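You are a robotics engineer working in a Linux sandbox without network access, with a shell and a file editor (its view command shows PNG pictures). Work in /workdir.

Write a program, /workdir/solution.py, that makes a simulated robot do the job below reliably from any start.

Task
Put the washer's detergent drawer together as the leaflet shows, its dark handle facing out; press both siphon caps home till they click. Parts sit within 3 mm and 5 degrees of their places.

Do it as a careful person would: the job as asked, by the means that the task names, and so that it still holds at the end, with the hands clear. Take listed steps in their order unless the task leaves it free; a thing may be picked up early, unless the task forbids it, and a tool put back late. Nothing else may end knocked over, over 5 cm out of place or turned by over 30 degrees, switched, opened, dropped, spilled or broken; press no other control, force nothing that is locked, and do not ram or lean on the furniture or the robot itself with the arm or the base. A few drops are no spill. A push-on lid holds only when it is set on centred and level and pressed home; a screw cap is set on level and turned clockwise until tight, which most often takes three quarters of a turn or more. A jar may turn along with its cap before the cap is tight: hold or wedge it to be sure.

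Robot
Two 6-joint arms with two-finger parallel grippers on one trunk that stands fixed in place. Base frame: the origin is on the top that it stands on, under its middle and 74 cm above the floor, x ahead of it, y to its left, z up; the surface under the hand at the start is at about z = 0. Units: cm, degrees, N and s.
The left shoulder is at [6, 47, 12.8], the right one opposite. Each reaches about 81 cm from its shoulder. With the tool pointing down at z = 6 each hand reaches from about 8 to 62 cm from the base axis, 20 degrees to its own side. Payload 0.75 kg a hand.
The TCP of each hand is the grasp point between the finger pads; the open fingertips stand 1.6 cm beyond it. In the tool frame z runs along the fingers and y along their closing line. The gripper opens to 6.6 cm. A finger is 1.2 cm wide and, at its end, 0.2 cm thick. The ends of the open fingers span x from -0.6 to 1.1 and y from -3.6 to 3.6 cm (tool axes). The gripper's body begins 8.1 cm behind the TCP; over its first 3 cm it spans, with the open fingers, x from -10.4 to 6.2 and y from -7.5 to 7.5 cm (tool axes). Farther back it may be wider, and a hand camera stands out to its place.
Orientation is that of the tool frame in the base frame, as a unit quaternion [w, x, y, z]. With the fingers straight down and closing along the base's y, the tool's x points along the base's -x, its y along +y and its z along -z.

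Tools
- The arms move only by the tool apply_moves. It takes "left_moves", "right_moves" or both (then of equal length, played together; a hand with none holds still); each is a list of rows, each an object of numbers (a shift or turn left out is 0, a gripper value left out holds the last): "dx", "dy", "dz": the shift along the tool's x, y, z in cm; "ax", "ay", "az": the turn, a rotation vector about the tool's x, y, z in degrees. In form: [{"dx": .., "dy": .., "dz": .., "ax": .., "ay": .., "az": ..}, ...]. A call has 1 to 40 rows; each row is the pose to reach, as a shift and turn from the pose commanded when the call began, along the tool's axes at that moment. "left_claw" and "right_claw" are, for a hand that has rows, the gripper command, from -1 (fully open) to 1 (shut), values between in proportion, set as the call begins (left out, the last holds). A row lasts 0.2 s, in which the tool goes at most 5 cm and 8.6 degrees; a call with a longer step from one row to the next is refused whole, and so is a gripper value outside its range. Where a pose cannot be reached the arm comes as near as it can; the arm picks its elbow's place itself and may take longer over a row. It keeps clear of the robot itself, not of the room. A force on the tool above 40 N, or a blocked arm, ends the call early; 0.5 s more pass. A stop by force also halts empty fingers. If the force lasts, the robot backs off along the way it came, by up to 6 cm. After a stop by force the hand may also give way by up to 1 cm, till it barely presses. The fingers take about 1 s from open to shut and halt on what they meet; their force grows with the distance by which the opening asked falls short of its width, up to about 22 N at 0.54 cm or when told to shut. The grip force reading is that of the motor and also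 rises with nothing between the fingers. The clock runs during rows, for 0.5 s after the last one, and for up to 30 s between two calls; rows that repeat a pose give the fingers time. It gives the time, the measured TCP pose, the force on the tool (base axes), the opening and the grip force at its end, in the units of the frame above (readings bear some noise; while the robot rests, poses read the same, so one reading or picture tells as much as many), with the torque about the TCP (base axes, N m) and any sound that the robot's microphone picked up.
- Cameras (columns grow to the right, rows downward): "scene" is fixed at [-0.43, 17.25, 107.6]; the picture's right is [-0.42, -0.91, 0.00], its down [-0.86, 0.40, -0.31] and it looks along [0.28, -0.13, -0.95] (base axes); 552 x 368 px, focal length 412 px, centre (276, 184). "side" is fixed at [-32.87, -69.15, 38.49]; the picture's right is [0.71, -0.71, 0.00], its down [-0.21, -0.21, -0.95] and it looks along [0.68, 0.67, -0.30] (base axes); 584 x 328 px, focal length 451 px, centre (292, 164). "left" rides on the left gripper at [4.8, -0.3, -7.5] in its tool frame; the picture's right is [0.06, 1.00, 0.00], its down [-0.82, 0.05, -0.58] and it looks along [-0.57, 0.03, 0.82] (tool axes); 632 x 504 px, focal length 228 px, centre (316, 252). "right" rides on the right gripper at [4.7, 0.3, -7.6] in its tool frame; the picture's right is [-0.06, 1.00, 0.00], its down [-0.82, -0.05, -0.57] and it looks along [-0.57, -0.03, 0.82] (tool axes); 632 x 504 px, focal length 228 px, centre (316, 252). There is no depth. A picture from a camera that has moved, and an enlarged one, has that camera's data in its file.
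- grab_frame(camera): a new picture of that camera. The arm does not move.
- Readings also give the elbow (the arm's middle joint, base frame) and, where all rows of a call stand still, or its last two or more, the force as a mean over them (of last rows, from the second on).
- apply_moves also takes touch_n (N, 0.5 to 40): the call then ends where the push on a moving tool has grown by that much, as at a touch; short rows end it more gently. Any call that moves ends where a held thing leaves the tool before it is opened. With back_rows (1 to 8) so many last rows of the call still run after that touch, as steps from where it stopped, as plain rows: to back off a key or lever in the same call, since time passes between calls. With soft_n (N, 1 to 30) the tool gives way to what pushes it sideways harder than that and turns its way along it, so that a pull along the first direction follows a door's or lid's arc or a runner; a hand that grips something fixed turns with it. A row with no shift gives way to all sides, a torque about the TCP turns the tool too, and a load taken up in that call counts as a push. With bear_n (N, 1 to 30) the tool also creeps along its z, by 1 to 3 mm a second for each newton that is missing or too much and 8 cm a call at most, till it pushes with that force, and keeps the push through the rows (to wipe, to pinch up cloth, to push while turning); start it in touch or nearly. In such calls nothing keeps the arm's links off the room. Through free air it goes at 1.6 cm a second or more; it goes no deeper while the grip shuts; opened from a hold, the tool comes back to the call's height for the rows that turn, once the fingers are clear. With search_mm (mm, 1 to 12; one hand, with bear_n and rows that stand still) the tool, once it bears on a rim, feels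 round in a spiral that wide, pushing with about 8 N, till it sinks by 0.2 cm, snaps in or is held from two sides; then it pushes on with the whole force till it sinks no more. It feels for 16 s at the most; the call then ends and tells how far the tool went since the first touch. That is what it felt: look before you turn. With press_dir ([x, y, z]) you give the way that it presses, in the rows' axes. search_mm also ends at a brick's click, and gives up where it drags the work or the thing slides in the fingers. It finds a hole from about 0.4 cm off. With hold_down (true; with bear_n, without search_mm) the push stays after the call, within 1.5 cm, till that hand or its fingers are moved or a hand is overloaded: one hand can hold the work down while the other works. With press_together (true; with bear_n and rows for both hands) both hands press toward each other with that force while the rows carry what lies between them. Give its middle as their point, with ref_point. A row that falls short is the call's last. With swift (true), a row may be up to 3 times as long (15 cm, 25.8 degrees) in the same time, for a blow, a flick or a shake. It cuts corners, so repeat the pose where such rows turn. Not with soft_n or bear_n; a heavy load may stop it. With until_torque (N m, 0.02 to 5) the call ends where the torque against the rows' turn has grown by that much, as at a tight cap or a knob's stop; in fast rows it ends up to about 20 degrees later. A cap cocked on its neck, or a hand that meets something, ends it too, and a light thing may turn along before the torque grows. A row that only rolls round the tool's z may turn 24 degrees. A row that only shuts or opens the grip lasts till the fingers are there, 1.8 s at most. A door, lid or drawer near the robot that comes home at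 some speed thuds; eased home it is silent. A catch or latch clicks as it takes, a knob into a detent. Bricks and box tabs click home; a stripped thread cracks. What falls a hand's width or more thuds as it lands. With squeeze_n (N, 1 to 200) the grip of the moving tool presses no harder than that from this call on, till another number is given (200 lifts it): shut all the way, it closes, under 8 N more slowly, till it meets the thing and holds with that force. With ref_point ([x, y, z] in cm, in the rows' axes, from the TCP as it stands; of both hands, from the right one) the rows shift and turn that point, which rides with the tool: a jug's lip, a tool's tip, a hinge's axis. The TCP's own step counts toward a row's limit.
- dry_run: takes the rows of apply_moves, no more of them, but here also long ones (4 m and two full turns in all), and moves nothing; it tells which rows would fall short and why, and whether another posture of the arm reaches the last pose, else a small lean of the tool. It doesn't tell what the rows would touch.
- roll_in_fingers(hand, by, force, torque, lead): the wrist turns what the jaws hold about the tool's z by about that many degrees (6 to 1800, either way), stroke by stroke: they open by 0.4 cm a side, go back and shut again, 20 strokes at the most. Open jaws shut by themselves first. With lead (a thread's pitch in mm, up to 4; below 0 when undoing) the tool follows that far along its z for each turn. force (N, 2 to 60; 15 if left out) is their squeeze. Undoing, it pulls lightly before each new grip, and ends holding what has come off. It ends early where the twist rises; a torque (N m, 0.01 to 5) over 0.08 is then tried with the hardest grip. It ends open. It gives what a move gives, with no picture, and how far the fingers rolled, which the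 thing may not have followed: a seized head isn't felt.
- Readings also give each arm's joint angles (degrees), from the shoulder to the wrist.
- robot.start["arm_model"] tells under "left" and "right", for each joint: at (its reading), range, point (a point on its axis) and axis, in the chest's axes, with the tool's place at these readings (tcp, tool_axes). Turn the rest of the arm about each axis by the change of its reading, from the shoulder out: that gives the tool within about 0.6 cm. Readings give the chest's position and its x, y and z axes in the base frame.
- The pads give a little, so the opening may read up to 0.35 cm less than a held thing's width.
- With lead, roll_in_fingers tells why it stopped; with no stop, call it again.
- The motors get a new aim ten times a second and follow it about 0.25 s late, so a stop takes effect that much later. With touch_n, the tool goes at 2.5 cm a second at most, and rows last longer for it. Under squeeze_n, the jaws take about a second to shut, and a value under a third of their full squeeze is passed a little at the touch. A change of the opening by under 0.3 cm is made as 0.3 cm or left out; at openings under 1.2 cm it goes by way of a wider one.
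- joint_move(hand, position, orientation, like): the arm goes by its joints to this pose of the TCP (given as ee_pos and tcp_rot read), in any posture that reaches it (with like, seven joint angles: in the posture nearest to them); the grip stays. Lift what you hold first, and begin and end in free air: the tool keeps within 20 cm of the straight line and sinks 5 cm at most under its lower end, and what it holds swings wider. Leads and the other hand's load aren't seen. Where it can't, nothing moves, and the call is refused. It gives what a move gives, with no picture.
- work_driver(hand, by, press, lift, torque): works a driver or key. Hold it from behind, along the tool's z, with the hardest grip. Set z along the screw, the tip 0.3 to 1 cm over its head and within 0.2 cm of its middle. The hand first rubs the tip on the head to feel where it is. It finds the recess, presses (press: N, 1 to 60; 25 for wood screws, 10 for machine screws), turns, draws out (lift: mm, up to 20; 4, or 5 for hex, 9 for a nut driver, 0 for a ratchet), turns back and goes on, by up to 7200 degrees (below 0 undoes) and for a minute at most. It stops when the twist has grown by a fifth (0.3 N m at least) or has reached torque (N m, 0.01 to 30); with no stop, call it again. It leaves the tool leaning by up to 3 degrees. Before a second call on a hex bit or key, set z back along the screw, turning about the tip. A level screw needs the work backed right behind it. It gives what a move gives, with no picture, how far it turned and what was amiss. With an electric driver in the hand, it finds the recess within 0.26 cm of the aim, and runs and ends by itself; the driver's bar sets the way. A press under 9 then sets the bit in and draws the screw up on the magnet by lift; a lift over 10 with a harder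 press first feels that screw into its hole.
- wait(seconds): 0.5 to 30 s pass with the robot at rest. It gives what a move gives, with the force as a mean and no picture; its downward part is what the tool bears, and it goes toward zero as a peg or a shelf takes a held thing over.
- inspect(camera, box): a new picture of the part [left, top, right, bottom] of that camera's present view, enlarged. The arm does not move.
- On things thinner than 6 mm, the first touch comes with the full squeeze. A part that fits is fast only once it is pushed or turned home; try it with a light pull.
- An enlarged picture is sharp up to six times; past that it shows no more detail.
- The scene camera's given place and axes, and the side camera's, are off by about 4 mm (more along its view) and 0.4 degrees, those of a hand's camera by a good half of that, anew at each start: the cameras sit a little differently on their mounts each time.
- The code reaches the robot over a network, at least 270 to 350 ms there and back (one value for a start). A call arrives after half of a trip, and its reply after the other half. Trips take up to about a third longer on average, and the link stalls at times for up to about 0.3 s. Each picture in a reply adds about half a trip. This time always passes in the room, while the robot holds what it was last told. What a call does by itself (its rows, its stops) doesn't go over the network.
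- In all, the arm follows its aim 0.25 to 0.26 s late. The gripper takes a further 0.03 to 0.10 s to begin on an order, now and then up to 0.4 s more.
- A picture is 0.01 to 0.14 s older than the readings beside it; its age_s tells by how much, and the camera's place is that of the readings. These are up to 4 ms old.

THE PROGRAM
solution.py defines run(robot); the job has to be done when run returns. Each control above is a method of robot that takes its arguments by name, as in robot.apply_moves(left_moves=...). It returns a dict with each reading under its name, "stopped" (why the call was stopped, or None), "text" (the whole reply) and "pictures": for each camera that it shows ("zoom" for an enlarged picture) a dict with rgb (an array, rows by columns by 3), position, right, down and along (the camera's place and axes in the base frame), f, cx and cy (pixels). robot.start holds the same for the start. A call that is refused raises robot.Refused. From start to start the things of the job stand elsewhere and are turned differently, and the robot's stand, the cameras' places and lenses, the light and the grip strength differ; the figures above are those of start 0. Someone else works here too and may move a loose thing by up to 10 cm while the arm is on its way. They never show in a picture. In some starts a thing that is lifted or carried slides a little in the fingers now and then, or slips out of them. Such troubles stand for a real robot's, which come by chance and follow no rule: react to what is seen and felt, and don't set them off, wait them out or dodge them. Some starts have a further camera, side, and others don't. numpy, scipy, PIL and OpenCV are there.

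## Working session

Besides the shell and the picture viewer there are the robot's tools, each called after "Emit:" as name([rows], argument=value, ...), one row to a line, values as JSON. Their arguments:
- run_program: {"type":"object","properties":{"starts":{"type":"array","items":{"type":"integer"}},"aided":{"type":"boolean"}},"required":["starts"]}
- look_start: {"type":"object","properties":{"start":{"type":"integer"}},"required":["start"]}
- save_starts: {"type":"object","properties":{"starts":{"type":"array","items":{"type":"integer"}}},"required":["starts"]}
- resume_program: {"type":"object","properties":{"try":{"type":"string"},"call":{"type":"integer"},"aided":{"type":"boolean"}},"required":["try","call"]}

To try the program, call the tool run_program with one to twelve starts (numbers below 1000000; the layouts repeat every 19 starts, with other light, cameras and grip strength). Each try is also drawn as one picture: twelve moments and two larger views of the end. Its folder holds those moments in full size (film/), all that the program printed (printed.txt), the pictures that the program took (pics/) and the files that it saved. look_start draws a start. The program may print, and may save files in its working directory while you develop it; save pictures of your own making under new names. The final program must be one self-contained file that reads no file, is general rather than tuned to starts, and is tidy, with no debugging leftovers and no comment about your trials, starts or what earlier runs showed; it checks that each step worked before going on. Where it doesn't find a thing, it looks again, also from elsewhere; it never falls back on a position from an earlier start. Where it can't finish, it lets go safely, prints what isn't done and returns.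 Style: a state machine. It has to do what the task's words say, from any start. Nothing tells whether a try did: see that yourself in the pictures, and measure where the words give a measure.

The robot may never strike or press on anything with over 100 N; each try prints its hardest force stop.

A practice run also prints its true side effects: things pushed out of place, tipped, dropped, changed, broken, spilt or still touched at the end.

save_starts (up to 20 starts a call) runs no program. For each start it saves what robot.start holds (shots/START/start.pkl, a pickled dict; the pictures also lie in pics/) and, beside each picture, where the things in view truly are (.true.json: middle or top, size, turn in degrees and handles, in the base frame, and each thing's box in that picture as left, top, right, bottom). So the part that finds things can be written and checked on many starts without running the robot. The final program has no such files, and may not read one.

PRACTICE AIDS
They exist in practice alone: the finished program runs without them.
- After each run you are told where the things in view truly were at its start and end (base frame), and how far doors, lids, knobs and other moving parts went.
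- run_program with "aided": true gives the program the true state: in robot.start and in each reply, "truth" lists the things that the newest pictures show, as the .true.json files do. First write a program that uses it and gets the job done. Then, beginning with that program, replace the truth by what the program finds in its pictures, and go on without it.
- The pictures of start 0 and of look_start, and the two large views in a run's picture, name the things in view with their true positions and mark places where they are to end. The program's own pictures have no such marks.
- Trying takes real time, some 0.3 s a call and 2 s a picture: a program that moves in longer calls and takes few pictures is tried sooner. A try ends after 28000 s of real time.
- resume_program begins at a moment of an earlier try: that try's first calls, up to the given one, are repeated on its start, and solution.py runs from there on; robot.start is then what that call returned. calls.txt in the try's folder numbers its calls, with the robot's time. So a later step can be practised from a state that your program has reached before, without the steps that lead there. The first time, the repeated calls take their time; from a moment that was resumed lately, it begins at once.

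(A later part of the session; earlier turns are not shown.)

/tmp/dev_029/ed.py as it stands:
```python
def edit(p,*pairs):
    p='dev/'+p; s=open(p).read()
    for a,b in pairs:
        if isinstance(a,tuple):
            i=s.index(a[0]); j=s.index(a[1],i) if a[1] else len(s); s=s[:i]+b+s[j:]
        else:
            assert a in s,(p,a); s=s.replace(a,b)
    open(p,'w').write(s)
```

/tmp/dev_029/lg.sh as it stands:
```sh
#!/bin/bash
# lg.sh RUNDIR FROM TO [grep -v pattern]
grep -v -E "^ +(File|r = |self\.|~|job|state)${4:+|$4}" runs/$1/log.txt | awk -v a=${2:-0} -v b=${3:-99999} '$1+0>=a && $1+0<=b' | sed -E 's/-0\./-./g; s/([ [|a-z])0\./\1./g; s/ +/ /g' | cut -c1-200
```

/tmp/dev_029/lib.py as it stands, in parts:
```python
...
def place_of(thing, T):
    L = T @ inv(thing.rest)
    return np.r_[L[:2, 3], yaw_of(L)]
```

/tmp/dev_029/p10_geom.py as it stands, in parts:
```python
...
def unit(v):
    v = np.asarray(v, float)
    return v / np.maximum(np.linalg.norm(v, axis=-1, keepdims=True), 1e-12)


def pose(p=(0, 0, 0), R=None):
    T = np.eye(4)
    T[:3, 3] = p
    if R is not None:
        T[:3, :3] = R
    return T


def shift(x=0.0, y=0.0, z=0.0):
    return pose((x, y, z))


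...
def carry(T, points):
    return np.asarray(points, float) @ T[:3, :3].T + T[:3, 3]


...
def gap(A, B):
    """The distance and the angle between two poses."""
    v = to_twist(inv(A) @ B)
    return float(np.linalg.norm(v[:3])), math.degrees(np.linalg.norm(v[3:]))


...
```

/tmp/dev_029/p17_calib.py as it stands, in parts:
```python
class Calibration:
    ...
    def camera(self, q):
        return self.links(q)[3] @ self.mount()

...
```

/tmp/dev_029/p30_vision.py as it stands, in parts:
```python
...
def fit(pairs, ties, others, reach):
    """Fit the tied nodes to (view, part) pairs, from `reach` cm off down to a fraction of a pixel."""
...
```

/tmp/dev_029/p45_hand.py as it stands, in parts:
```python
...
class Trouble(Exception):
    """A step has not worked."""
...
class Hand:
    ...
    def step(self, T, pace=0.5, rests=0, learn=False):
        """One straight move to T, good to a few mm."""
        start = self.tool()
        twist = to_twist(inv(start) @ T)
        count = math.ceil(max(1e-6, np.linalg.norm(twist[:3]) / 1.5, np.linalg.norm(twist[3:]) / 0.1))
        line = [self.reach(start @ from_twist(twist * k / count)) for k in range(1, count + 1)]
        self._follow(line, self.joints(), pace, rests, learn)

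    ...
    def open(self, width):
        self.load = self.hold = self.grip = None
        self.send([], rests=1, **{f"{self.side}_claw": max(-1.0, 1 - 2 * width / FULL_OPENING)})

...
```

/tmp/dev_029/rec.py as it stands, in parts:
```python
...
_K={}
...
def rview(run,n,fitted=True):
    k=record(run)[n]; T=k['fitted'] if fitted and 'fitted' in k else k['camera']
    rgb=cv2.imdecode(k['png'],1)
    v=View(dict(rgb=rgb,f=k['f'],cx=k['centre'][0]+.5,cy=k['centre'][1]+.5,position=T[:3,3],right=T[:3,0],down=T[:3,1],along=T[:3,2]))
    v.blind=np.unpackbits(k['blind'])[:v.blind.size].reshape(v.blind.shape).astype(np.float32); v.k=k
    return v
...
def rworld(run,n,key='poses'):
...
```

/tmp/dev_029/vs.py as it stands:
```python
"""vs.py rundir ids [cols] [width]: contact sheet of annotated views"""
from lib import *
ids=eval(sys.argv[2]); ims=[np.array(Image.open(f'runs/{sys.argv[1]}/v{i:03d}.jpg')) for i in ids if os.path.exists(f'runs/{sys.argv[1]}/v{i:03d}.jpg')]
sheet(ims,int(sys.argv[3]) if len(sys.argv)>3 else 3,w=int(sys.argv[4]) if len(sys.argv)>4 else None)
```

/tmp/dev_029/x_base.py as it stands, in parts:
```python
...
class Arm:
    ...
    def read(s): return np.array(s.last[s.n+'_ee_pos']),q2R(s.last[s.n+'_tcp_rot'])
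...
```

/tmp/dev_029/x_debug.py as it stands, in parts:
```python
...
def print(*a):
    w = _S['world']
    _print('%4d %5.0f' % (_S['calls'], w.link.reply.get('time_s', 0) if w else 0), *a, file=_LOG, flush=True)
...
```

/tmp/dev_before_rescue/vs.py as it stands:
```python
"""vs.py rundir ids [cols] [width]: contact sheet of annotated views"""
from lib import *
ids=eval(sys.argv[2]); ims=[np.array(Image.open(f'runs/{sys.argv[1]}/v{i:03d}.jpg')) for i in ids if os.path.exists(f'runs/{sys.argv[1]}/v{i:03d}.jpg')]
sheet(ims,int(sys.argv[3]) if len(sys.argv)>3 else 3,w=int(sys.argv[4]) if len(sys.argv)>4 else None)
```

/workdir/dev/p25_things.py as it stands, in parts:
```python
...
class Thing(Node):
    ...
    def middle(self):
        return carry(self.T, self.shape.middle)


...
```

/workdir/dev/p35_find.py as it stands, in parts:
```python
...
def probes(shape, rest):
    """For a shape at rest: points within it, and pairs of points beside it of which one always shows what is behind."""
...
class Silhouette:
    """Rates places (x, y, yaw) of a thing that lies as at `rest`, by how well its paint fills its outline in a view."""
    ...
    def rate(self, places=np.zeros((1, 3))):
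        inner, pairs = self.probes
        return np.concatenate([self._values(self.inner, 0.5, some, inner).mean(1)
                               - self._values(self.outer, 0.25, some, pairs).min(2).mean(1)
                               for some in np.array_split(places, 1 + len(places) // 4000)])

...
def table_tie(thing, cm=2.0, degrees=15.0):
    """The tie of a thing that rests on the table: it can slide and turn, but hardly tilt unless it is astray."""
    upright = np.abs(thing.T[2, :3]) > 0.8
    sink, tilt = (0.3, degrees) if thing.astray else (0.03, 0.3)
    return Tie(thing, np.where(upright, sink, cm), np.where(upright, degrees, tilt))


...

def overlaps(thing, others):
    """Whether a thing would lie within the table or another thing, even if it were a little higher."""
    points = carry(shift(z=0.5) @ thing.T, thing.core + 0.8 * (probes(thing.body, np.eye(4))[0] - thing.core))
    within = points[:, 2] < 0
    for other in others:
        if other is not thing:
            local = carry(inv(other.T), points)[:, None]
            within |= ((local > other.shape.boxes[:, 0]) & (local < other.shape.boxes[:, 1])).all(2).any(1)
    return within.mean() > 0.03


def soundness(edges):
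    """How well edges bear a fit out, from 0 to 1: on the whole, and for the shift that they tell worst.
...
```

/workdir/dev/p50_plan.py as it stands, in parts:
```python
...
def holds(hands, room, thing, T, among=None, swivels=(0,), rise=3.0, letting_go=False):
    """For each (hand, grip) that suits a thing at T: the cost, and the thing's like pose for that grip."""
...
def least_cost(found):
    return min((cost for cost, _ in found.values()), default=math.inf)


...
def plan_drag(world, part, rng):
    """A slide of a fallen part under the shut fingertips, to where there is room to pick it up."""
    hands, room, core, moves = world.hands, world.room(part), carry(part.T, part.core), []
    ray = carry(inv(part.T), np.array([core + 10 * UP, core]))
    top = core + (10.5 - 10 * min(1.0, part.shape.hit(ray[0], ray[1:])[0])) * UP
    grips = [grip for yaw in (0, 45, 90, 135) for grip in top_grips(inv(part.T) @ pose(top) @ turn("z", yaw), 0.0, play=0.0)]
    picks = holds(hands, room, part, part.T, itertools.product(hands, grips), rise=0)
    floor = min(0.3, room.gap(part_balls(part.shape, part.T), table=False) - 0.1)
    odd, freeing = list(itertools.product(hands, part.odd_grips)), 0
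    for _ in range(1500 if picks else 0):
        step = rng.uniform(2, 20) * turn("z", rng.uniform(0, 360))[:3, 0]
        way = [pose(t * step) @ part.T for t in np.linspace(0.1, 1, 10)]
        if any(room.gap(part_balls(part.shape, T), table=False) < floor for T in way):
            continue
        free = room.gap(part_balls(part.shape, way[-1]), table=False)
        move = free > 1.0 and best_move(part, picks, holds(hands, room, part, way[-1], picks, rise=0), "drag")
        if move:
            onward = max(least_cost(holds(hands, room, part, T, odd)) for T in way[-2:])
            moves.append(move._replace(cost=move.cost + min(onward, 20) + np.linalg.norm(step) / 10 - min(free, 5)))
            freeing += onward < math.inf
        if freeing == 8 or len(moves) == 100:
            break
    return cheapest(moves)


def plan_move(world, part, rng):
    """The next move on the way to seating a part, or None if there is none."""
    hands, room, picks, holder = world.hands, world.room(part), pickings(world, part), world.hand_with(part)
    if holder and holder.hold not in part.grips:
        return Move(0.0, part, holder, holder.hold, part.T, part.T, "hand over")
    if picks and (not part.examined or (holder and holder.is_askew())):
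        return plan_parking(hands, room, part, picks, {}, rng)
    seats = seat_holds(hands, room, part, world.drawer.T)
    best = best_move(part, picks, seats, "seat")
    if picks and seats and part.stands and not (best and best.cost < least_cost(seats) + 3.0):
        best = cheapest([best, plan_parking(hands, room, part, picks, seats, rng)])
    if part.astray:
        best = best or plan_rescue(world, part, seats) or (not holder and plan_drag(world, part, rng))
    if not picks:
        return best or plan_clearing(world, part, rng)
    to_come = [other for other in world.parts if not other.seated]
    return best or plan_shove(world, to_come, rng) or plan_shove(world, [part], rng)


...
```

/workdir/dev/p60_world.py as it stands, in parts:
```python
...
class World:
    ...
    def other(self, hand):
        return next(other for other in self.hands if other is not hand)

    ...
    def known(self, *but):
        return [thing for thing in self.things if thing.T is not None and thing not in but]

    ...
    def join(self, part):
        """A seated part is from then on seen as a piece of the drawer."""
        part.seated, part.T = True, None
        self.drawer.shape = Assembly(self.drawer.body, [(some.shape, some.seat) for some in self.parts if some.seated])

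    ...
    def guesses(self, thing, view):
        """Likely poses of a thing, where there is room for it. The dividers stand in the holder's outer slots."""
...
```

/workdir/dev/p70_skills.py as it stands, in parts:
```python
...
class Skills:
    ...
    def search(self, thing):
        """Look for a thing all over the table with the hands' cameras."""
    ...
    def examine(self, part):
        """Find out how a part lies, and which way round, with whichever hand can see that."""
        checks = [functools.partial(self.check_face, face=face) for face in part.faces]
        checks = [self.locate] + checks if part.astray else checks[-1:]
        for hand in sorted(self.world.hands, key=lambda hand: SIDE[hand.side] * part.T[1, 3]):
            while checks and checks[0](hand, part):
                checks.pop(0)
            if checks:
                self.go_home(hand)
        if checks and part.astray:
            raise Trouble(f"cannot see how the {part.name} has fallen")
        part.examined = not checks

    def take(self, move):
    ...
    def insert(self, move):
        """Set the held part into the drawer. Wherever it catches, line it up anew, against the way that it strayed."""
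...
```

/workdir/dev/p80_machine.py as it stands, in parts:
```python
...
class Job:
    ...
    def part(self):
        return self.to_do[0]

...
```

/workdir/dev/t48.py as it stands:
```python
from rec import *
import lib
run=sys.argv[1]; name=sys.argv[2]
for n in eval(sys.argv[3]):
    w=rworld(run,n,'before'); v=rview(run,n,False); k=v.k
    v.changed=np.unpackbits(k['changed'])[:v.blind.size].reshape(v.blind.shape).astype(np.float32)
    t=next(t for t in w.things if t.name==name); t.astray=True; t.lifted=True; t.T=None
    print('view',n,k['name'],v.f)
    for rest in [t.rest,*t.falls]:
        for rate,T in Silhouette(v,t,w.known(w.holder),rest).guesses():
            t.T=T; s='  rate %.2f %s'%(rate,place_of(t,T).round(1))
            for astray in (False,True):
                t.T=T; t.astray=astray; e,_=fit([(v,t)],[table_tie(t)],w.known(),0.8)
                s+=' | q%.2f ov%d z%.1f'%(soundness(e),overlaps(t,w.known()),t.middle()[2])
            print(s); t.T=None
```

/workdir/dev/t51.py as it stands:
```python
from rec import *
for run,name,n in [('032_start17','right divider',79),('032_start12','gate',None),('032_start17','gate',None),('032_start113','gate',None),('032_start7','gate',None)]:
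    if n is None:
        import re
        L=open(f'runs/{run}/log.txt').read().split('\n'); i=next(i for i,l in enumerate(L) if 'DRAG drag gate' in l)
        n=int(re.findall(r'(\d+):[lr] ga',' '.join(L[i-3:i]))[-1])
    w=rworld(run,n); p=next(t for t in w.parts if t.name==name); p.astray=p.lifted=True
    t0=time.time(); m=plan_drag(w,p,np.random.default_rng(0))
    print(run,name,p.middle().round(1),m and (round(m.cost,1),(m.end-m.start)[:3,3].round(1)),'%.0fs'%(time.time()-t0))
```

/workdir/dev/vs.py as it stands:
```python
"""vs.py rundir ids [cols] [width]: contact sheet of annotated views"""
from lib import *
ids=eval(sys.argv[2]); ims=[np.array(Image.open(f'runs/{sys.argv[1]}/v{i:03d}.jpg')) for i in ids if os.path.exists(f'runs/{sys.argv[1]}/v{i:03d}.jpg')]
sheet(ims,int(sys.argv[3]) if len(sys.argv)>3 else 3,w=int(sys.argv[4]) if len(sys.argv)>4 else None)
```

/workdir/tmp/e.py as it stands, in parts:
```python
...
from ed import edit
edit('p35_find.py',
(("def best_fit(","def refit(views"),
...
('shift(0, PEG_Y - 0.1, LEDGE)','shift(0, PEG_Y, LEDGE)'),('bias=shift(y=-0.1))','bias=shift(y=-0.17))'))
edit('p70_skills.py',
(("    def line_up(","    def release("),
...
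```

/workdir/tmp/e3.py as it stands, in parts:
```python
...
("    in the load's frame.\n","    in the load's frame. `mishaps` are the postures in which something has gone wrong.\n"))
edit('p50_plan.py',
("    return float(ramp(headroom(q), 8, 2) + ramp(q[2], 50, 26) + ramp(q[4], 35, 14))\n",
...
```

```bash
cd /workdir && python - <<'E'
import sys; sys.path.insert(0,'dev')
from ed import edit
edit('p50_plan.py',
 ('''            onward = max(least_cost(holds(hands, room, part, T, odd)) for T in way[-2:])
            moves.append(move._replace(cost=move.cost + min(onward, 20) + np.linalg.norm(step) / 10 - min(free, 5)))
            freeing += onward < math.inf
''','''            onward = np.mean([min(least_cost(holds(hands, room, part, T, odd)), 20) for T in way[-2:]])
            moves.append(move._replace(cost=move.cost + onward + np.linalg.norm(step) / 10 - min(free, 5)))
            freeing += onward < 10
            print(step.round(1), '%.1f %.1f'%(free, onward), end=';') if np.linalg.norm(step) > 7 or onward < 20 else 0
'''))
edit('p35_find.py',
 ('''    """Whether a thing would lie within the table or another thing, even if it were a little higher."""''','''    """Whether a part that is off its seat would lie within the table or a thing, even if it were a little higher."""'''),
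 ('def overlaps(thing, others):','def overlaps(part, others):'),
 ('carry(shift(z=0.5) @ thing.T, thing.core + 0.8 * (probes(thing.body, np.eye(4))[0] - thing.core))','carry(shift(z=0.5) @ part.T, part.core + 0.8 * (probes(part.body, np.eye(4))[0] - part.core))'),
 ('''        if other is not thing:
            local =''','''        if other is not part and gap(other.T @ part.seat, part.T)[0] > 1.5:
            local ='''))
E
python dev/t51.py | sed -E 's/ +/ /g; s/ -?0\. \]/]/g' | cut -c1-900
```

```text
[-6.5 3.5] 2.5 20.0;[6.8 5.3] 1.7 20.0;[-9.8 5.] 1.1 20.0;[-18.5 4.7] 2.5 20.0;[-7.4 3.5] 2.7 20.0;[-6.1 3.7] 2.3 20.0;[-8. 3.8] 2.2 20.0;[-17.5 3.1] 2.8 20.0;[-14.3 3.6] 2.1 20.0;[-16.3 1.9] 2.6 20.0;[-9.5 5.] 1.0 20.0;[-7.4 4.2] 1.9 20.0;[-18.2 2.8] 3.5 20.0;[-9.5 4.6] 1.4 20.0;[-12.1 1.2] 1.7 20.0;[-8.8 1.9] 2.2 20.0;[-10.6 1.6] 2.0 20.0;[-14.8 1.4] 2.0 20.0;[-8.6 1.5] 1.8 20.0;[-18.4 3.2] 3.3 20.0;[-17.5 4.5] 1.8 20.0;[-15.5 1.5] 2.1 20.0;[-11.2 2.5] 3.0 20.0;[-10.7 1.9] 2.3 20.0;[-5.9 4.2] 1.8 20.0;[-15.9 2.5] 3.0 20.0;[-6.4 3.5] 2.5 20.0;[-18.7 4.9] 2.7 20.0;[-14.9 2.3] 2.9 20.0;[-17.1 3.6] 2.1 20.0;[-15.8 3.5] 2.0 20.0;[-7. 2. 0.] 2.2 20.0;[-8.1 2.3] 2.5 20.0;[-11. 4.3] 1.4 20.0;[-10.1 4.3] 1.7 20.0;[-13.4 3.9] 1.7 20.0;[-16.8 4.6] 1.1 20.0;[-7.8 0.8] 1.1 20.0;[7. 5.5] 1.5 20.0;[-13.4 3.3] 2.4 20.0;032_start17 right divider [34.6 10.8] (np.float64(17.2), array([2.1, 3.4,])) 11s
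[ 6.8 13.5] 5.9 20.0;[4.7 6.5] 3.4 20.0;[3. 8.8] 1.8 20.0;[6.8 5.3] 5.4 20.0;[13.2 -0.4] 1.7 20.0;[-15.6 0.3] 2.3 20.0;[12.9 2.3] 1.6 20.0;[-15.6 -1.3] 2.5 20.0;[ 2.7 17.8] 2.1 20.0;[10.5 13.7] 2.7 20.0;[10.7 -1.6] 1.8 20.0;[-17.8 -1.2] 4.4 20.0;[ 8.2 -0.3] 2.9 20.0;[3.2 7.] 1.9 20.0;[ 7.4 12.9] 5.9 20.0;[9.7 6.1] 4.3 20.0;[3. 7.2] 1.7 20.0;[ 4.8 13.3] 3.9 20.0;[5.7 9.4] 4.5 20.0;[10.8 -0.8] 2.6 20.0;[ 2.5 16.1] 1.8 20.0;[8.9 7.6] 4.8 20.0;[9.3 0.] 3.2 20.0;[10.2 6.8] 3.7 20.0;[8.1 4.] 6.1 20.0;[8.8 9.] 4.8 20.0;[ 5.9 18.] 5.4 20.0;[11.1 1.7] 3.5 20.0;[11.6 5.8] 2.4 20.0;[ 9.1 -0.5] 2.7 20.0;[10.8 15.2] 2.4 20.0;[ 4.5 11.6] 3.5 20.0;[ 9.9 16.2] 3.3 20.0;[ 7.2 15.2] 6.0 20.0;[ 7.8 -0.5] 2.6 20.0;[ 7.7 14.] 5.5 20.0;[-15.1 -1.9] 1.7 20.0;[ 4.9 13.7] 4.0 20.0;[ 4.3 11.1] 3.2 20.0;[12.1 -1.1] 2.4 20.0;[-12.8 -1.2] 1.0 20.0;[ 4.5 10.1] 3.4 20.0;[ 9. 12. 0.] 4.3 20.0;[ 5.9 10.] 4.7 20.0;[8.6 9
[16.7 0.3] 2.6 20.0;[17. 3.7] 1.9 20.0;[-6.5 3.5] 3.6 20.0;[-9.7 8.7] 3.9 20.0;[-11. 9.2] 4.9 20.0;[-11.8 14.7] 4.3 20.0;[16.6 6.4] 2.1 20.0;[4.7 6.5] 1.1 20.0;[6.8 5.3] 2.8 20.0;[-9.8 5.] 5.5 20.0;[-18.5 4.7] 8.6 20.0;[-15.6 0.3] 4.5 20.0;[12.9 2.3] 2.3 20.0;[14.9 1.5] 2.8 20.0;[-15.6 -1.3] 3.7 20.0;[17.1 7.6] 1.4 20.0;[15.7 7.] 2.9 20.0;[-7.4 3.5] 3.7 20.0;[-6.1 3.7] 3.2 20.0;[-13.1 14.1] 5.7 20.0;[13.3 13.6] 3.6 20.0;[16.4 6.4] 2.3 20.0;[-8. 3.8] 4.0 20.0;[-17.8 -1.2] 5.8 20.0;[9.7 6.1] 3.4 20.0;[17.4 8.5] 1.1 20.0;[-17.5 3.1] 7.7 20.0;[-14.3 3.6] 6.6 20.0;[-16.3 1.9] 6.1 20.0;[-9.5 5.] 5.4 20.0;[15.2 9.2] 3.1 20.0;[-7.4 4.2] 4.2 20.0;[8.9 7.6] 1.7 20.0;[16.7 -1.9] 1.9 20.0;[-15.3 7.9] 9.3 20.0;[-18.2 2.8] 7.6 20.0;[10.2 6.8] 3.0 20.0;[8.1 4.] 3.9 20.0;[-9.5 4.6] 5.0 20.0;[-11.8 16.1] 3.9 20.0;[-14.4 5.8] 8.4 20.0;[-12.1 1.2] 3.3 20.0;[15.6 9.4] 2.8 20.0;[11.1 1.7] 1.5 20.0;[11.6 5.8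]
[-1.7 13.4] 7.4 1.0;[ 6.8 13.5] 8.4 20.0;[-6.5 3.5] 1.3 20.0;[1.8 1.8] 5.1 10.5;[-4.2 10.6] 4.1 20.0;[-5.4 11.1] 3.2 20.0;[-6.7 10.8] 2.1 20.0;[ 1.1 16.1] 11.0 1.0;[4.7 6.5] 2.8 20.0;[3. 8.8] 5.7 1.0;[ 1.2 10.6] 8.2 10.5;[ 2.7 17.8] 13.2 1.0;[-6.1 3.7] 1.5 20.0;[10.5 13.7] 7.5 20.0;[13.3 13.6] 7.4 20.0;[-5.8 14.9] 4.8 1.0;[3.2 7.] 4.4 1.0;[ 0.3 17.5] 11.0 1.0;[ 7.4 12.9] 7.6 20.0;[3. 7.2] 4.6 1.0;032_start113 gate [30.8 17.2] (np.float64(-3.1), array([3. , 8.8,])) 2s
[ 6.8 13.5] 1.9 20.0;[4.7 6.5] 2.0 20.0;[3.2 7.] 1.5 20.0;[ 7.4 12.9] 1.2 20.0;[3. 7.2] 1.3 20.0;[ 4.8 13.3] 1.2 20.0;[ 5.9 18.] 2.6 20.0;[ 4.5 11.6] 1.4 20.0;[ 9.9 16.2] 1.2 20.0;[ 7.2 15.2] 2.3 20.0;[ 7.7 14.] 1.2 20.0;[ 4.9 13.7] 1.2 20.0;[ 4.3 11.1] 1.3 20.0;[ 4.5 10.1] 1.9 20.0;[ 6.2 15.] 2.4 20.0;[ 7.8 14.9] 1.8 20.0;[ 5.8 17.8] 2.6 20.0;[4.4 6.4] 2.3 20.0;[ 5.2 15.1] 1.5 20.0;[ 4.2 10.1] 1.6 20.0;[ 5.5 10.6] 1.2 20.0;[ 4.8 10.9] 1.9 20.0;[ 7.7 15.7] 2.2 20.0;[10. 16.5] 1.5 20.0;[3.1 8.] 1.1 20.0;[ 8.7 14.7] 1.1 20.0;[5.2 9.5] 1.4 20.0;[3.3 7.6] 1.5 20.0;[4.9 8.5] 1.7 20.0;[2.9 6.7] 1.3 20.0;[3.3 7.8] 1.4 20.0;[3.6 6.7] 2.0 20.0;032_start7 gate [33.6 10. -0.1] (np.float64(17.2), array([3. , 1.4,])) 6s
```

```bash
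cd /workdir && sed -i '/print(step.round(1)/d' dev/p50_plan.py && sed -n '52,99p' dev/p50_plan.py && cat dev/p40_room.py | sed -n '20,83p'
```

```text
    q = hand.calibration.readings_for(T)
    if q is None or headroom(q) < 1.5 or q[2] < JOINT_LOW[2] + 6:
        return math.inf
    links = hand.calibration.links(q)
    if room.clearance(links, opening) < least:
        return math.inf
    shy = sum(2.5 * math.exp(-(np.abs(q - mishap) @ LEVERS / 20) ** 2) for mishap in hand.mishaps)
    shy += 3 * ramp(intrusion(links, opening), -0.3, 3.0)
    return float(ramp(headroom(q), 8, 2) + ramp(q[2], 50, 26) + ramp(q[4], 35, 14) + shy)


def stood_off(T, distance=STAND_OFF):
    return T @ shift(z=-distance)


def viewpoints(hand, room, middle, rng, fault, distances=(19, 28), leans=(0, 60), margin=MARGIN):
    """Joint readings, best first, for the hand's camera to look at a point; `fault(q, eye)` rates them."""
    lens, found = hand.calibration.mount()[:3, 3], []
    for _ in range(1500):
        attitude = tool_down(rng.uniform(0, 360), rng.uniform(*leans)) @ turn("z", rng.uniform(0, 360))
        T = pose(middle) @ attitude @ pose(-rng.uniform(*distances) * PAST_FINGERS - lens)
        cost = strain(hand, room, T, FULL_OPENING, margin)
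        if cost < math.inf:
            q = hand.calibration.readings_for(T)
            found.append((cost + fault(q, carry(T, lens)) + abs(q[3]) / 150 + abs(q[5]) / 300, q))
    return [q for cost, q in sorted(found, key=lambda item: item[0])[:8] if cost < math.inf]


def behind_balls(eye, points, balls):
    """Which points these balls hide from an eye."""
    way, to_balls = points - eye, balls[:, :3] - eye
    length = np.linalg.norm(way, axis=1)
    along = to_balls @ (way / length[:, None]).T
    nearest = np.clip(along, 0, length)
    return ((to_balls ** 2).sum(1)[:, None] - 2 * along * nearest + nearest ** 2 < (balls[:, 3:] + 0.35) ** 2).any(0)


def grip_strain(hand, room, T, opening, rise, slope):
    """The strain of coming to a tool pose, and of rising from it with a load. `slope` limits that of the closing line."""
    if T[2, 2] > -0.45 or abs(T[2, 1]) > slope:
        return math.inf
    cost = (angle_between(T[:3, 2], -UP) / 40) ** 2 + 12 * abs(T[2, 1])
    for weight, place, least in ((1, T, 0.1), (0.3, stood_off(T), 0.6), (0.3, shift(z=rise) @ T, 0.1)):
        cost += weight * strain(hand, room, place, opening, least)
        if cost == math.inf:
            break
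    return cost


def moved_balls(T, balls):
    return np.c_[carry(T, balls[:, :3]), balls[:, 3]]


@functools.lru_cache(maxsize=64)
def tool_balls(opening):
    fingers = [[sx * x, sy * (y + opening / 2), z, r] for sy in (-1, 1) for z, x, y, r in FINGER for sx in (-1, 1)]
    return np.r_[fingers, PALM, WRIST]


def arm_balls(links, opening):
    """The fingers, the rest of the hand, the wrist and the two links, in that order."""
    base, elbow, _, tool = links
    return np.r_[moved_balls(tool, tool_balls(round(opening, 1))), moved_balls(elbow, LOWER_LINK),
                 moved_balls(base, UPPER_LINK)]


def part_balls(shape, T):
    """Points all over a shape's bounding box."""
    ticks = [np.linspace(lo, hi, 2 + int((hi - lo) / 2.5)) for lo, hi in shape.bounds.T]
    return moved_balls(T, np.array([[*p, 0.0] for p in itertools.product(*ticks)]))


def ball_gap(some, others):
    return float((cdist(some[:, :3], others[:, :3]) - some[:, 3:] - others[:, 3]).min(initial=np.inf))


class Room:
    """What an arm has to keep clear of: (pose, boxes) groups, and the balls of the other arm."""

    def __init__(self, groups, balls=np.zeros((0, 4))):
        self.groups, self.balls = list(groups), balls
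        frames = np.array([inv(T @ pose(box.mean(0)))[:3] for T, boxes in self.groups for box in boxes])
        self.axes, self.origins = frames[:, :, :3].reshape(-1, 3).T, frames[:, :, 3].reshape(-1)
        self.halves = np.array([(box[1] - box[0]) / 2 for _, boxes in self.groups for box in boxes])

    def plus(self, shape, T):
        return Room(self.groups + [(T, shape.boxes)], self.balls)

    def gap(self, balls, table=True):
        """The least distance of these balls from anything."""
        out = np.abs(balls[:, :3] @ self.axes + self.origins).reshape(len(balls), -1, 3) - self.halves
        distance = np.sqrt((np.maximum(out, 0) ** 2).sum(2)) + np.minimum(out.max(2), 0)
        least = min((distance.min(1) - balls[:, 3]).min(), ball_gap(balls, self.balls) - 1.0)
        return min(least, (balls[:, 2] - balls[:, 3]).min()) if table else least

    def clearance(self, links, opening, load=None):
        """The least gap of an arm, with the balls of its load in the tool's frame, from the room and itself."""
        balls = arm_balls(links, opening)
        if load is not None:
            balls = np.r_[moved_balls(links[3], load), balls]
        rest = len(WRIST) + len(LOWER_LINK) + len(UPPER_LINK)
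        own = ball_gap(balls[:-rest - 1], balls[len(WRIST) - rest:-len(UPPER_LINK) - 1])
        own = min(own, ball_gap(balls[:-rest], balls[-len(UPPER_LINK):]))
        return min(self.gap(balls), own + 2.0, 0.55 * (3.0 - intrusion(links, opening)))


# Somewhere within these boxes about the feet of the arms, the robot lets a hand go no farther.
KEEP_OUT = Room([(shift(SHOULDER[0], y), [slab(0, 0, 24.5, 31, 0, 9), slab(0, 0, 13, 26, 0, 19)]) for y in (-47, 47)])


def intrusion(links, opening):
    return -KEEP_OUT.gap(moved_balls(links[3], tool_balls(round(opening, 1))), table=False)
```

```bash
cd /workdir && python - <<'E'
import sys; sys.path.insert(0,'dev')
from ed import edit
edit('p70_skills.py',
 ('''        if checks and part.astray:
            raise Trouble(f"cannot see how the {part.name} has fallen")
        part.examined = not checks
''','''        if part.astray:
            if checks:
                raise Trouble(f"cannot see how the {part.name} has fallen")
            part.T = shift(z=max(0.0, 0.1 - carry(part.T, part.shape.corners)[:, 2].min())) @ part.T
        part.examined = not checks
'''))
edit('t51.py',
 ("    t0=time.time(); m=plan_drag(w,p,np.random.default_rng(0))","    p.T = shift(z=max(0.0, 0.1 - carry(p.T, p.shape.corners)[:, 2].min())) @ p.T; p.examined=True\n    t0=time.time(); m=plan_move(w,p,np.random.default_rng(0)); print(m and m.purpose,end=' ')"))
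E
python dev/t51.py; bash dev/lg.sh 032_start5 228 262 | cut -c1-150 | grep -v confirm.drawer; bash dev/lg.sh 032_start5 682 761 | cut -c1-150| grep -v confirm.drawer;  bash dev/lg.sh 032_start2 780 838 | cut -c1-150| grep -v confirm.drawer
```

```text
hand over 032_start17 right divider [34.6 10.8  0.4] (np.float64(2.6), array([0., 0., 0.])) 0s
hand over 032_start12 gate [33.6 12.9  0.4] (np.float64(0.6), array([0., 0., 0.])) 0s
drag 032_start17 gate [30.8 10.5  0.4] (np.float64(-2.8), array([-11. ,   9.2,   0. ])) 1s
hand over 032_start113 gate [30.8 17.2  0.4] (np.float64(0.4), array([0., 0., 0.])) 0s
hand over 032_start7 gate [33.6 10.   0.4] (np.float64(0.8), array([0., 0., 0.])) 0s
 228 518 reply apply_moves {'heard': 'thud'} None
 228 520 DROP right divider at .23 [39. 16.5 12.7] low 9.8
 229 520 TRUE [40.1, 28.7, 3.7] y-100.0 t0 z[.8, 6.6] [38.5, 15.3, .5] y-91.0 t81 z[-.1, 1.1]
 229 520 !! insert forced drop 
 229 520 Setback: forced drop.
 231 524 get_clear left None 
 236 529 confirm right divider True [27.3 3.3 5.6 -.3 . -1. ] 85:s ri.55
 236 529 seek right divider True astray=True TRUE [40.1, 28.7, 3.7] y-100.0 t0 z[.8, 6.6] [38.5, 15.3, .5] y-91.0 t81 z[-.1, 1.1] 
 241 555 locate right divider False [27.25 3.34 5.55 -.26 .03 -.96] q.32 86:l ri.20 | 87:l ri.03
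 249 590 locate right divider False [27.25 3.34 5.55 -.26 .03 -.96] q.42 88:r ri.03 | 89:r ri.28
 250 602 !! examine cannot see how the right divider has fallen 
 250 602 Setback: cannot see how the right divider has fallen.
 253 602 confirm right divider True [27.4 5.6 5.6 -.3 . -.9] 92:s ri.60
 259 625 locate right divider False [27.41 5.65 5.61 -.34 .03 -.94] q.32 93:l ri.04 | 94:l ri.34
 682 1767 DROP fascia at .48 [ 26.9 -10.3 14.6] low 11.5
 683 1767 TRUE [21.8, -8.2, 1.1] y-89.0 t90 z[.0, 2.2]
 683 1767 !! insert forced drop 
 683 1767 Setback: forced drop.
 685 1770 get_clear right None 
 690 1776 confirm fascia True [21.9 -8.4 1.9 -.1 1. -. ] 254:s fa.97
 690 1776 seek fascia True astray=True TRUE [21.8, -8.2, 1.1] y-89.0 t90 z[.0, 2.2] 
 695 1802 locate fascia True [21.72 -8.32 1.45 -. -1. -.01] q.74 255:r fa.89 | 256:r fa.68
 698 1820 look fascia [21.7 -8.3 1.5 . -1. -. ] drift [.01 -.02 .01|.0 .0 .0] 257:r fa.87
 700 1824 look fascia [21.7 -8.4 1.5 -. -1. -. ] drift [-.02 -.01 -.01|.0 -.0 .0] 258:r fa.83
 702 1833 look fascia [21.9 -8.4 1.4 . -1. -. ] drift [-.03 -.04 -.04|.0 -.0 .0] 259:r fa.94
 702 1833 examine fascia [21.9 -8.4 1. -. 1. -. ] 
 702 1833 TAKE hand over fascia right cost 2.5 lean 20>20
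 706 1843 look fascia [21.9 -8.4 1. -. 1. -. ] drift [-.01 .01 .02|-.0 -.0 .0] 260:r fa.94
 708 1845 look fascia [21.8 -8.4 1.1 . 1. -. ] drift [-.01 .01 .03|-.0 -.0 .0] 261:r fa.94
 712 1854 close_on w 5.93 TRUE [21.9, -8.1, 1.1] y-88.0 t90 z[.0, 2.2] 
 712 1854 take opening 5.93 slip [.05 .00 .36|.0 .1 .0] 
 714 1858 look drawer [ 37.7 3. -94.8] drift [-.03 .02 -.09|-.1 -.3 -.0] 262:r dr.85
 723 1896 locate fascia True [40.75 -3.35 25.3 .17 -.88 -.44] q.72 263:l fa.71 | 264:l fa.85
 733 1938 locate fascia True [ 21.56 -12.27 20.98 -.04 -.76 -.65] q.81 265:l fa.85 | 266:l fa.84
 744 1980 locate fascia True [24.3 12.16 18.97 -.37 .46 -.8 ] q.94 267:l fa.70 | 268:l fa.93
 744 1980 !! hand_over the hands find no place to pass on the fascia 
 744 1980 Setback: the hands find no place to pass on the fascia.
 745 1984 get_clear left None 
 746 1985 get_clear right fascia 
 747 1986 get_clear left None 
 750 1995 get_clear right fascia 
 757 2018 touch_down 
 761 2028 Not done: the right divider is not in; the left divider is not in; the gate is not in; the fascia is not in.
 761 2028 
 761 2028 calls 761 real 3323 seated 4
 780 1886 at [1.87 -.11 8.58|.2 -2.2 -1.2] [ 1. -. 1.]
 780 1886 DROP fascia at .91 [ 12.8 -17.9 11.9] low 8.5
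 781 1886 TRUE [9.8, -21.3, 1.1] y-50.0 t90 z[.0, 2.2]
 781 1886 !! insert forced drop 
 781 1886 Setback: forced drop.
 782 1888 at [1.82 -.15 8.52|.2 -2.2 -1.2] [ 1. -1. 1.]
 783 1890 get_clear right None 
 787 1896 confirm gate True [12. 23. 3.1 -. -.1 1. ] 277:s ga.89
 789 1896 confirm fascia True [ 9.2 -20.6 1.8 .1 1. .1] 279:s fa.97
 789 1896 seek fascia True astray=True TRUE [9.8, -21.3, 1.1] y-50.0 t90 z[.0, 2.2] 
 793 1919 locate fascia True [ 9.35 -20.64 .79 -. 1. -.01] q.86 280:r fa.75 | 281:r fa.96
 795 1930 look fascia [ 9.3 -20.7 .8 -. 1. -. ] drift [-.01 .02 .01|-.0 -.0 -.0] 282:r fa.79
 800 1945 look fascia [ 9.2 -20.7 .8 -. 1. . ] drift [-.00 .01 -.04|-.0 -.0 -.0] 283:r fa.89
 803 1956 look fascia [ 9.3 -20.7 .8 -. 1. -. ] drift [-.02 -.00 .04|.0 -.0 .0] 284:r fa.89
 803 1956 examine fascia [ 9.3 -20.7 .8 -. 1. -. ] 
 803 1956 TAKE hand over fascia right cost 11.8 lean 1>1
 808 1968 look fascia [ 9.3 -20.6 1. -. 1. -. ] drift [-.01 -.01 .06|.0 -.0 .0] 285:r fa.93
 810 1970 look fascia [ 9.3 -20.7 .9 -. 1. -. ] drift [.00 -.01 .06|.0 -.0 -.0] 286:r fa.92
 814 1978 close_on w 5.92 TRUE [9.8, -21.3, 1.1] y-49.0 t90 z[.0, 2.2] 
 814 1978 take opening 5.92 slip [.03 .00 .32|.0 -.3 .0] 
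 822 2003 locate fascia False [34.63 -3.69 19.08 -.66 .59 .46] q.47 287:l fa.31 | 288:l fa.31
 822 2003 !! hand_over the fascia is not to be seen 
 822 2003 Setback: the fascia is not to be seen.
 823 2008 get_clear left None 
 824 2010 get_clear right fascia 
 825 2011 get_clear left None 
 827 2017 get_clear right fascia 
 833 2036 touch_down 
 838 2046 Not done: the right divider is not in; the left divider is not in; the gate is not in; the fascia is not in.
 838 2046 
 838 2046 calls 838 real 3224 seated 4
```

```bash
cd /workdir && cat > dev/t53.py <<'E'
from rec import *
import re,rec
out=[]
for d in sorted(glob.glob('runs/03[02]_start*')):
    run=d[5:]; L=open(d+'/log.txt').read().split('\n'); rec._K.clear()
    for i,l in enumerate(L):
        m=re.search(r'seek (.*) True astray=True TRUE (.*)',l)
        if not m or 'confirm' not in L[i-1]: continue
        mm=re.search(r'(\d+):s ',L[i-1])
        if not mm: continue
        n=int(mm[1]); name=m[1]; tr=[np.array(eval(x)) for x in re.findall(r'(\[[-\d., ]+\]) y',m[2])]
        if not tr: continue
        w=rworld(run,n); v=rview(run,n,False); v.changed=np.unpackbits(v.k['changed'])[:v.blind.size].reshape(v.blind.shape).astype(np.float32)
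        p=next(t for t in w.parts if t.name==name); p.astray=True
        if p.T is None: continue
        r=Silhouette(v,p,w.known(w.holder),p.T).rate()[0]; e=min(np.linalg.norm((t-p.middle())[:2]) for t in tr)
        out.append((e,r,name.split()[-1][:2]))
print(' '.join('%s %.1f:%.2f'%(n,e,r) for e,r,n in sorted(out)))
E
python dev/t53.py
```

```text
di 0.0:0.87 ga 0.0:0.93 di 0.1:0.87 ga 0.1:0.88 in 0.2:0.88 fa 0.3:0.92 di 0.3:0.39 di 0.3:0.80 di 0.3:0.78 in 0.3:0.86 in 0.4:0.72 ga 0.4:0.49 ga 0.5:0.95 ga 0.5:0.57 ga 0.5:0.48 ga 0.5:0.61 di 0.6:0.77 in 0.6:0.90 di 0.6:0.64 di 0.6:0.47 in 0.6:0.92 ga 0.6:0.98 ga 0.6:0.88 di 0.7:0.85 ga 0.7:0.63 di 0.7:0.92 di 0.7:0.36 di 0.7:0.86 in 0.7:0.85 in 0.9:0.88 di 0.9:0.39 ga 0.9:0.85 in 0.9:0.93 fa 0.9:0.74 di 1.0:0.95 in 1.0:0.90 di 1.0:0.76 di 1.0:0.88 ga 1.0:0.29 ga 1.0:0.33 di 1.0:0.88 ga 1.1:0.55 di 1.2:0.22 di 1.2:0.77 ga 1.3:0.73 ga 1.3:0.45 fa 1.4:0.32 in 1.4:0.82 ga 1.4:0.51 ga 1.5:0.38 ga 1.5:0.39 di 1.7:0.28 ga 1.8:0.36 di 1.9:0.31 ga 2.4:0.38 ga 2.8:0.35 ga 3.0:0.42 in 3.0:0.59 ga 4.1:0.39 di 4.4:0.47 di 4.5:0.12 di 4.5:0.30 di 5.2:0.46 di 6.2:0.19 di 6.2:0.24 di 8.0:0.42 di 8.4:0.24 di 10.2:0.20 di 11.5:0.48 di 12.4:0.67 di 13.3:0.52 di 15.3:0.43 di 16.4:0.35 di 18.2:0.47
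```

```bash
cd /workdir && python dev/t48.py 032_start5 "right divider" "[84]" | cut -c1-90 | sed -n '1p;2,3p;8,13p'; python dev/vs.py 032_start5 "84,85" 2 480
```

```text
view 84 scene 998.5
  rate 0.61 [ 46.4   5.3 -91.4] | q0.44 ov1 z3.7 | q0.33 ov0 z3.8
  rate 0.63 [ 39.8  28.5 170.5] | q0.85 ov1 z3.7 | q0.86 ov1 z3.7
  rate 0.83 [38.6 11.3 -0.4] | q0.92 ov0 z0.1 | q0.65 ov0 z0.3
  rate 0.69 [ 39.1  18.9 174.9] | q0.37 ov0 z0.1 | q0.36 ov0 z0.3
  rate 0.49 [ 46.   18.7 177.2] | q0.25 ov0 z0.1 | q0.35 ov1 z-0.3
  rate 0.51 [35.7 10.2  9.2] | q0.25 ov1 z0.1 | q0.25 ov1 z0.2
  rate 0.49 [34.1  9.  28.1] | q0.27 ov1 z0.2 | q0.17 ov1 z-0.0
  rate 0.82 [38.7 11.3 -0.3] | q0.92 ov0 z0.1 | q0.64 ov0 z0.2
```

View /workdir/tmp/a.png

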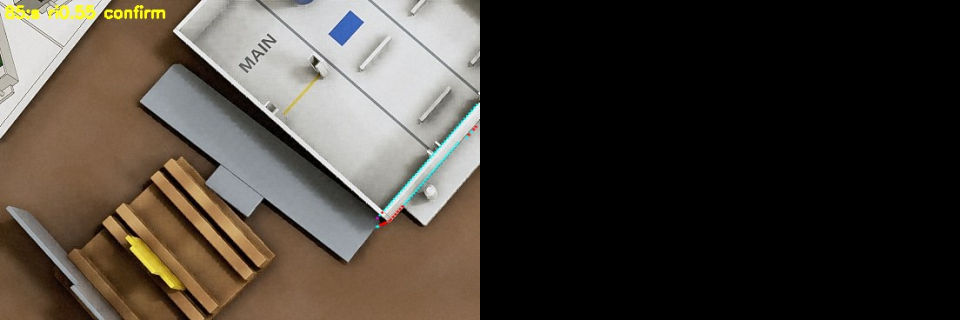

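```bash
cd /workdir && cat > dev/t54.py <<'E'
from rec import *
run,name,n=sys.argv[1],sys.argv[2],int(sys.argv[3])
w=rworld(run,n,'before'); v=rview(run,n,False); v.changed=np.unpackbits(v.k['changed'])[:v.blind.size].reshape(v.blind.shape).astype(np.float32)
t=next(t for t in w.things if t.name==name); t.astray=t.lifted=True; t.T=None; eye=v.camera.T[:3,3]
for G in w.guesses(t,v)[:4]:
    s=str(place_of(t,G).round(1))
    for up in (0,1.5,3):
        t.T=pose(up*unit(eye-G[:3,3]))@G; e,_=fit([(v,t)],[table_tie(t)],w.known(),0.6+t.radius/20)
        s+=' | q%.2f ov%d z%.1f t%.2f r%.2f'%(soundness(e),overlaps(t,w.known()),t.middle()[2],np.abs(t.T[2,:3]).max(),Silhouette(v,t,w.known(w.holder),t.T).rate()[0])
    print(s); t.T=None
E
python dev/t54.py 032_start5 "right divider" 85; sed -n '95,232p' dev/p30_vision.py
```

```text
[38.6 11.3 -1.2] | q0.62 ov0 z0.2 t0.98 r0.88 | q0.51 ov0 z2.1 t0.95 r0.88 | q0.61 ov0 z2.0 t0.95 r0.85
[ 39.1  19.  175.1] | q0.15 ov0 z0.3 t1.00 r0.62 | q0.35 ov0 z0.8 t0.96 r0.70 | q0.36 ov0 z2.1 t0.95 r0.70
[38.1 13.1 -0.9] | q0.53 ov0 z3.7 t0.99 r0.38 | q0.54 ov0 z5.1 t1.00 r0.20 | q0.57 ov0 z6.5 t0.99 r0.41
[ 37.4  13.1 178.3] | q0.54 ov0 z3.7 t0.99 r0.38 | q0.57 ov0 z5.1 t0.98 r0.40 | q0.57 ov0 z6.6 t0.98 r0.43
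class Edges:
    """The edges of a part that a view should show, and where it shows such edges."""

    def __init__(self, view, part, others=()):
        self.view, self.part = view, part
        to_camera = inv(view.camera.T) @ part.T
        eye = inv(to_camera)[:3, 3]
        p, tangent, out, kind, colour = part.shape.outline(eye)
        c = carry(to_camera, p)
        u = view.project(c)
        along = view.project(carry(to_camera, p + 0.01 * tangent)) - u
        stretch = np.linalg.norm(along, axis=1) / 0.01 * c[:, 2] / view.f
        n = unit(along[:, ::-1] * (1, -1))
        n *= np.sign(((view.project(carry(to_camera, p + 0.01 * out)) - u) * n).sum(1))[:, None]
        keep = (c[:, 2] > 2) & (u > 3).all(1) & (u < view.size - 4).all(1) & (stretch > 0.25)
        keep &= part.shape.hit(eye, p) > 1 - 0.12 / np.maximum(c[:, 2], 1)
        for other in others:
            if other is not part:
                to_other = inv(other.T) @ part.T
                keep &= other.shape.hit(carry(to_other, eye), carry(to_other, p)) > 1
        self.p, self.u, self.n, self.kind, self.colour = (v[keep] for v in (p, u, n, kind, colour))
        self.scale = view.f / c[keep, 2]
        beyond = view.rays(self.u + self.n * np.maximum(2.5, 0.08 * self.scale)[:, None]) @ part.T[:3, :3]
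        self.alone = np.isinf(part.shape.hit(eye, eye + beyond)) & (self.kind == 0)

    def search(self, reach, most=4):
        """Look `reach` pixels to each side of every point and keep the best few edges."""
        self.reach, reach = reach, max(reach, 4)
        if not len(self.p):
            self.found, self.weight, self.open = np.zeros((0, most)), np.zeros((0, most)), np.zeros(0, bool)
            return self
        view, pad = self.view, 3
        s = np.arange(-math.ceil(reach) - pad, math.ceil(reach) + pad + 1.0)
        line = self.u[:, None] + s[None, :, None] * self.n[:, None]
        side = self.n[:, None, ::-1] * (1, -1)
        rgb = sum(view.sample(view.soft, line + k * side) for k in (-1.5, 0, 1.5)) / 3
        hidden = view.sample(view.blind, line, outside=1) > 0.05
        hidden |= view.sample(np.zeros_like(view.blind), line, outside=1) > 0.05
        slope = np.gradient(rgb, axis=1)
        fall = -slope.mean(2)
        inner, outer = np.roll(rgb, 2, 1), np.roll(rgb, -2, 1)
        inside, outside = np.zeros((2,) + fall.shape)
        for colour in set(self.colour):
            rows = self.colour == colour
            inside[rows], outside[rows] = likeness(inner[rows], colour), likeness(outer[rows], colour)
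        strength = np.sqrt((slope ** 2).mean(2))
        white, line_mark = (self.colour == "white")[:, None], (self.colour == "line")[:, None]
        plain = white | (self.colour == "grey")[:, None]
        crease, alone = (self.kind == 1)[:, None], self.alone[:, None]
        fits = np.where(crease, fall > 0, 1.0) * inside
        fits = np.where(white & ~crease, np.maximum((fall > 0) * np.maximum(inside, 0.35), alone * (1 - outside) * inside), fits)
        fits = np.where(~plain & (alone | (self.kind == 2)[:, None]), np.clip(2 * (inside - outside), 0, 1), fits)
        fits = np.where(line_mark, (fall < 0) * likeness(outer, "white"), fits)
        left, right = np.roll(strength, 1, 1), np.roll(strength, -1, 1)
        peak = (strength >= left) & (strength > right) & ~(hidden | np.roll(hidden, 2, 1) | np.roll(hidden, -2, 1))
        contrast = strength / (rgb.mean(2) + 40)
        weight = peak * fits * ramp(contrast, 0.006, 0.05)
        weight[:, :pad] = weight[:, -pad:] = 0
        offset = s + 0.5 * (left - right) / np.minimum(left - 2 * strength + right, -1e-6)
        best = np.argsort(-weight * (1 + contrast), axis=1)[:, :most]
        self.found, self.weight = np.take_along_axis(offset, best, 1), np.take_along_axis(weight, best, 1)
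        near = slice(len(s) // 2 - 2, len(s) // 2 + 3)
        self.open = ~hidden[:, near].any(1) & (rgb[:, near].max((1, 2)) > 35)
        return self

    def misfit(self):
        """For the present poses: pixels to each edge found, and their slopes for part and camera."""
        to_camera = inv(self.view.camera.T) @ self.part.T
        c = carry(to_camera, self.p)
        moved = ((self.view.project(c) - self.u) * self.n).sum(1)
        g = np.c_[self.n, -(self.n * c[:, :2]).sum(1) / c[:, 2]] * (self.view.f / c[:, 2:])
        h = g @ to_camera[:3, :3]
        return self.found - moved[:, None], np.c_[h, np.cross(self.p, h)], -np.c_[g, np.cross(c, g)]

    def sharpness(self):
        """The spread, in pixels, of well-fitted edges."""
        return np.hypot(0.6, 0.02 * self.scale)

    def support(self):
        """For the points that can be seen: how surely each lies on an edge, and the way that it tells a shift."""
        miss, by_part, _ = self.misfit()
        sure = (np.minimum(2 * self.weight, 1) * (np.abs(miss) < 2 * self.sharpness()[:, None])).max(1)
        return sure[self.open], (by_part[:, :3] @ self.part.T[:3, :3].T / self.scale[:, None])[self.open]


class Tie:
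    """What is known beforehand of a node's pose, in the frame of `base` if there is one."""

    def __init__(self, node, cm, degrees, T=None, base=None):
        self.node, self.base = node, base
        self.T = T if T is not None else node.T.copy() if base is None else inv(base.T) @ node.T
        self.sigma = np.r_[np.broadcast_to(cm, 3), np.radians(np.broadcast_to(degrees, 3))]


def relax(edges, ties, nodes, narrowing, rounds=3):
    """Move the nodes so that the edges fit; returns the covariance of their poses."""
    slot = {id(node): slice(6 * i, 6 * i + 6) for i, node in enumerate(nodes)}

    def add(blocks, wanted, weight):
        J = np.zeros((len(wanted), len(b)))
        for node, part in blocks:
            if id(node) in slot:
                J[:, slot[id(node)]] = part
        H[:] += J.T @ (J * weight[:, None])
        b[:] += J.T @ (wanted * weight)

    for _ in range(rounds):
        H, b = 1e-6 * np.eye(6 * len(nodes)), np.zeros(6 * len(nodes))
        for e in edges:
            if len(e.p):
                miss, by_part, by_camera = e.misfit()
                sigma = np.maximum(e.reach / narrowing, e.sharpness())
                share = e.weight * np.exp(-0.5 * (miss / sigma[:, None]) ** 2)
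                total = share.sum(1)
                wanted = (share * miss).sum(1) / np.maximum(total, 1e-9)
                weight = 0.25 * total / (total + 0.2) / sigma ** 2
                add([(e.part, by_part), (e.view.camera, by_camera)], wanted, weight)
        for tie in ties:
            now = tie.node.T if tie.base is None else inv(tie.base.T) @ tie.node.T
            blocks = [(tie.node, np.eye(6)), (tie.base, -adjoint(inv(now)))]
            add(blocks, -to_twist(inv(tie.T) @ now), tie.sigma ** -2.0)
        step = np.linalg.solve(H, b)
        for node in nodes:
            node.T = node.T @ from_twist(step[slot[id(node)]])
    return np.linalg.inv(H)


def fit(pairs, ties, others, reach):
    """Fit the tied nodes to (view, part) pairs, from `reach` cm off down to a fraction of a pixel."""
    nodes = [tie.node for tie in ties]
    pixels = np.array([reach * view.f / np.linalg.norm(part.middle() - view.camera.T[:3, 3]) for view, part in pairs])
    while True:
        edges = [Edges(view, part, others).search(max(size, 3)) for (view, part), size in zip(pairs, pixels)]
        for narrowing in (2, 3, 4):
            covariance = relax(edges, ties, nodes, narrowing)
        if pixels.max() <= 4:
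            return edges, covariance
        pixels = pixels / 2.8
```

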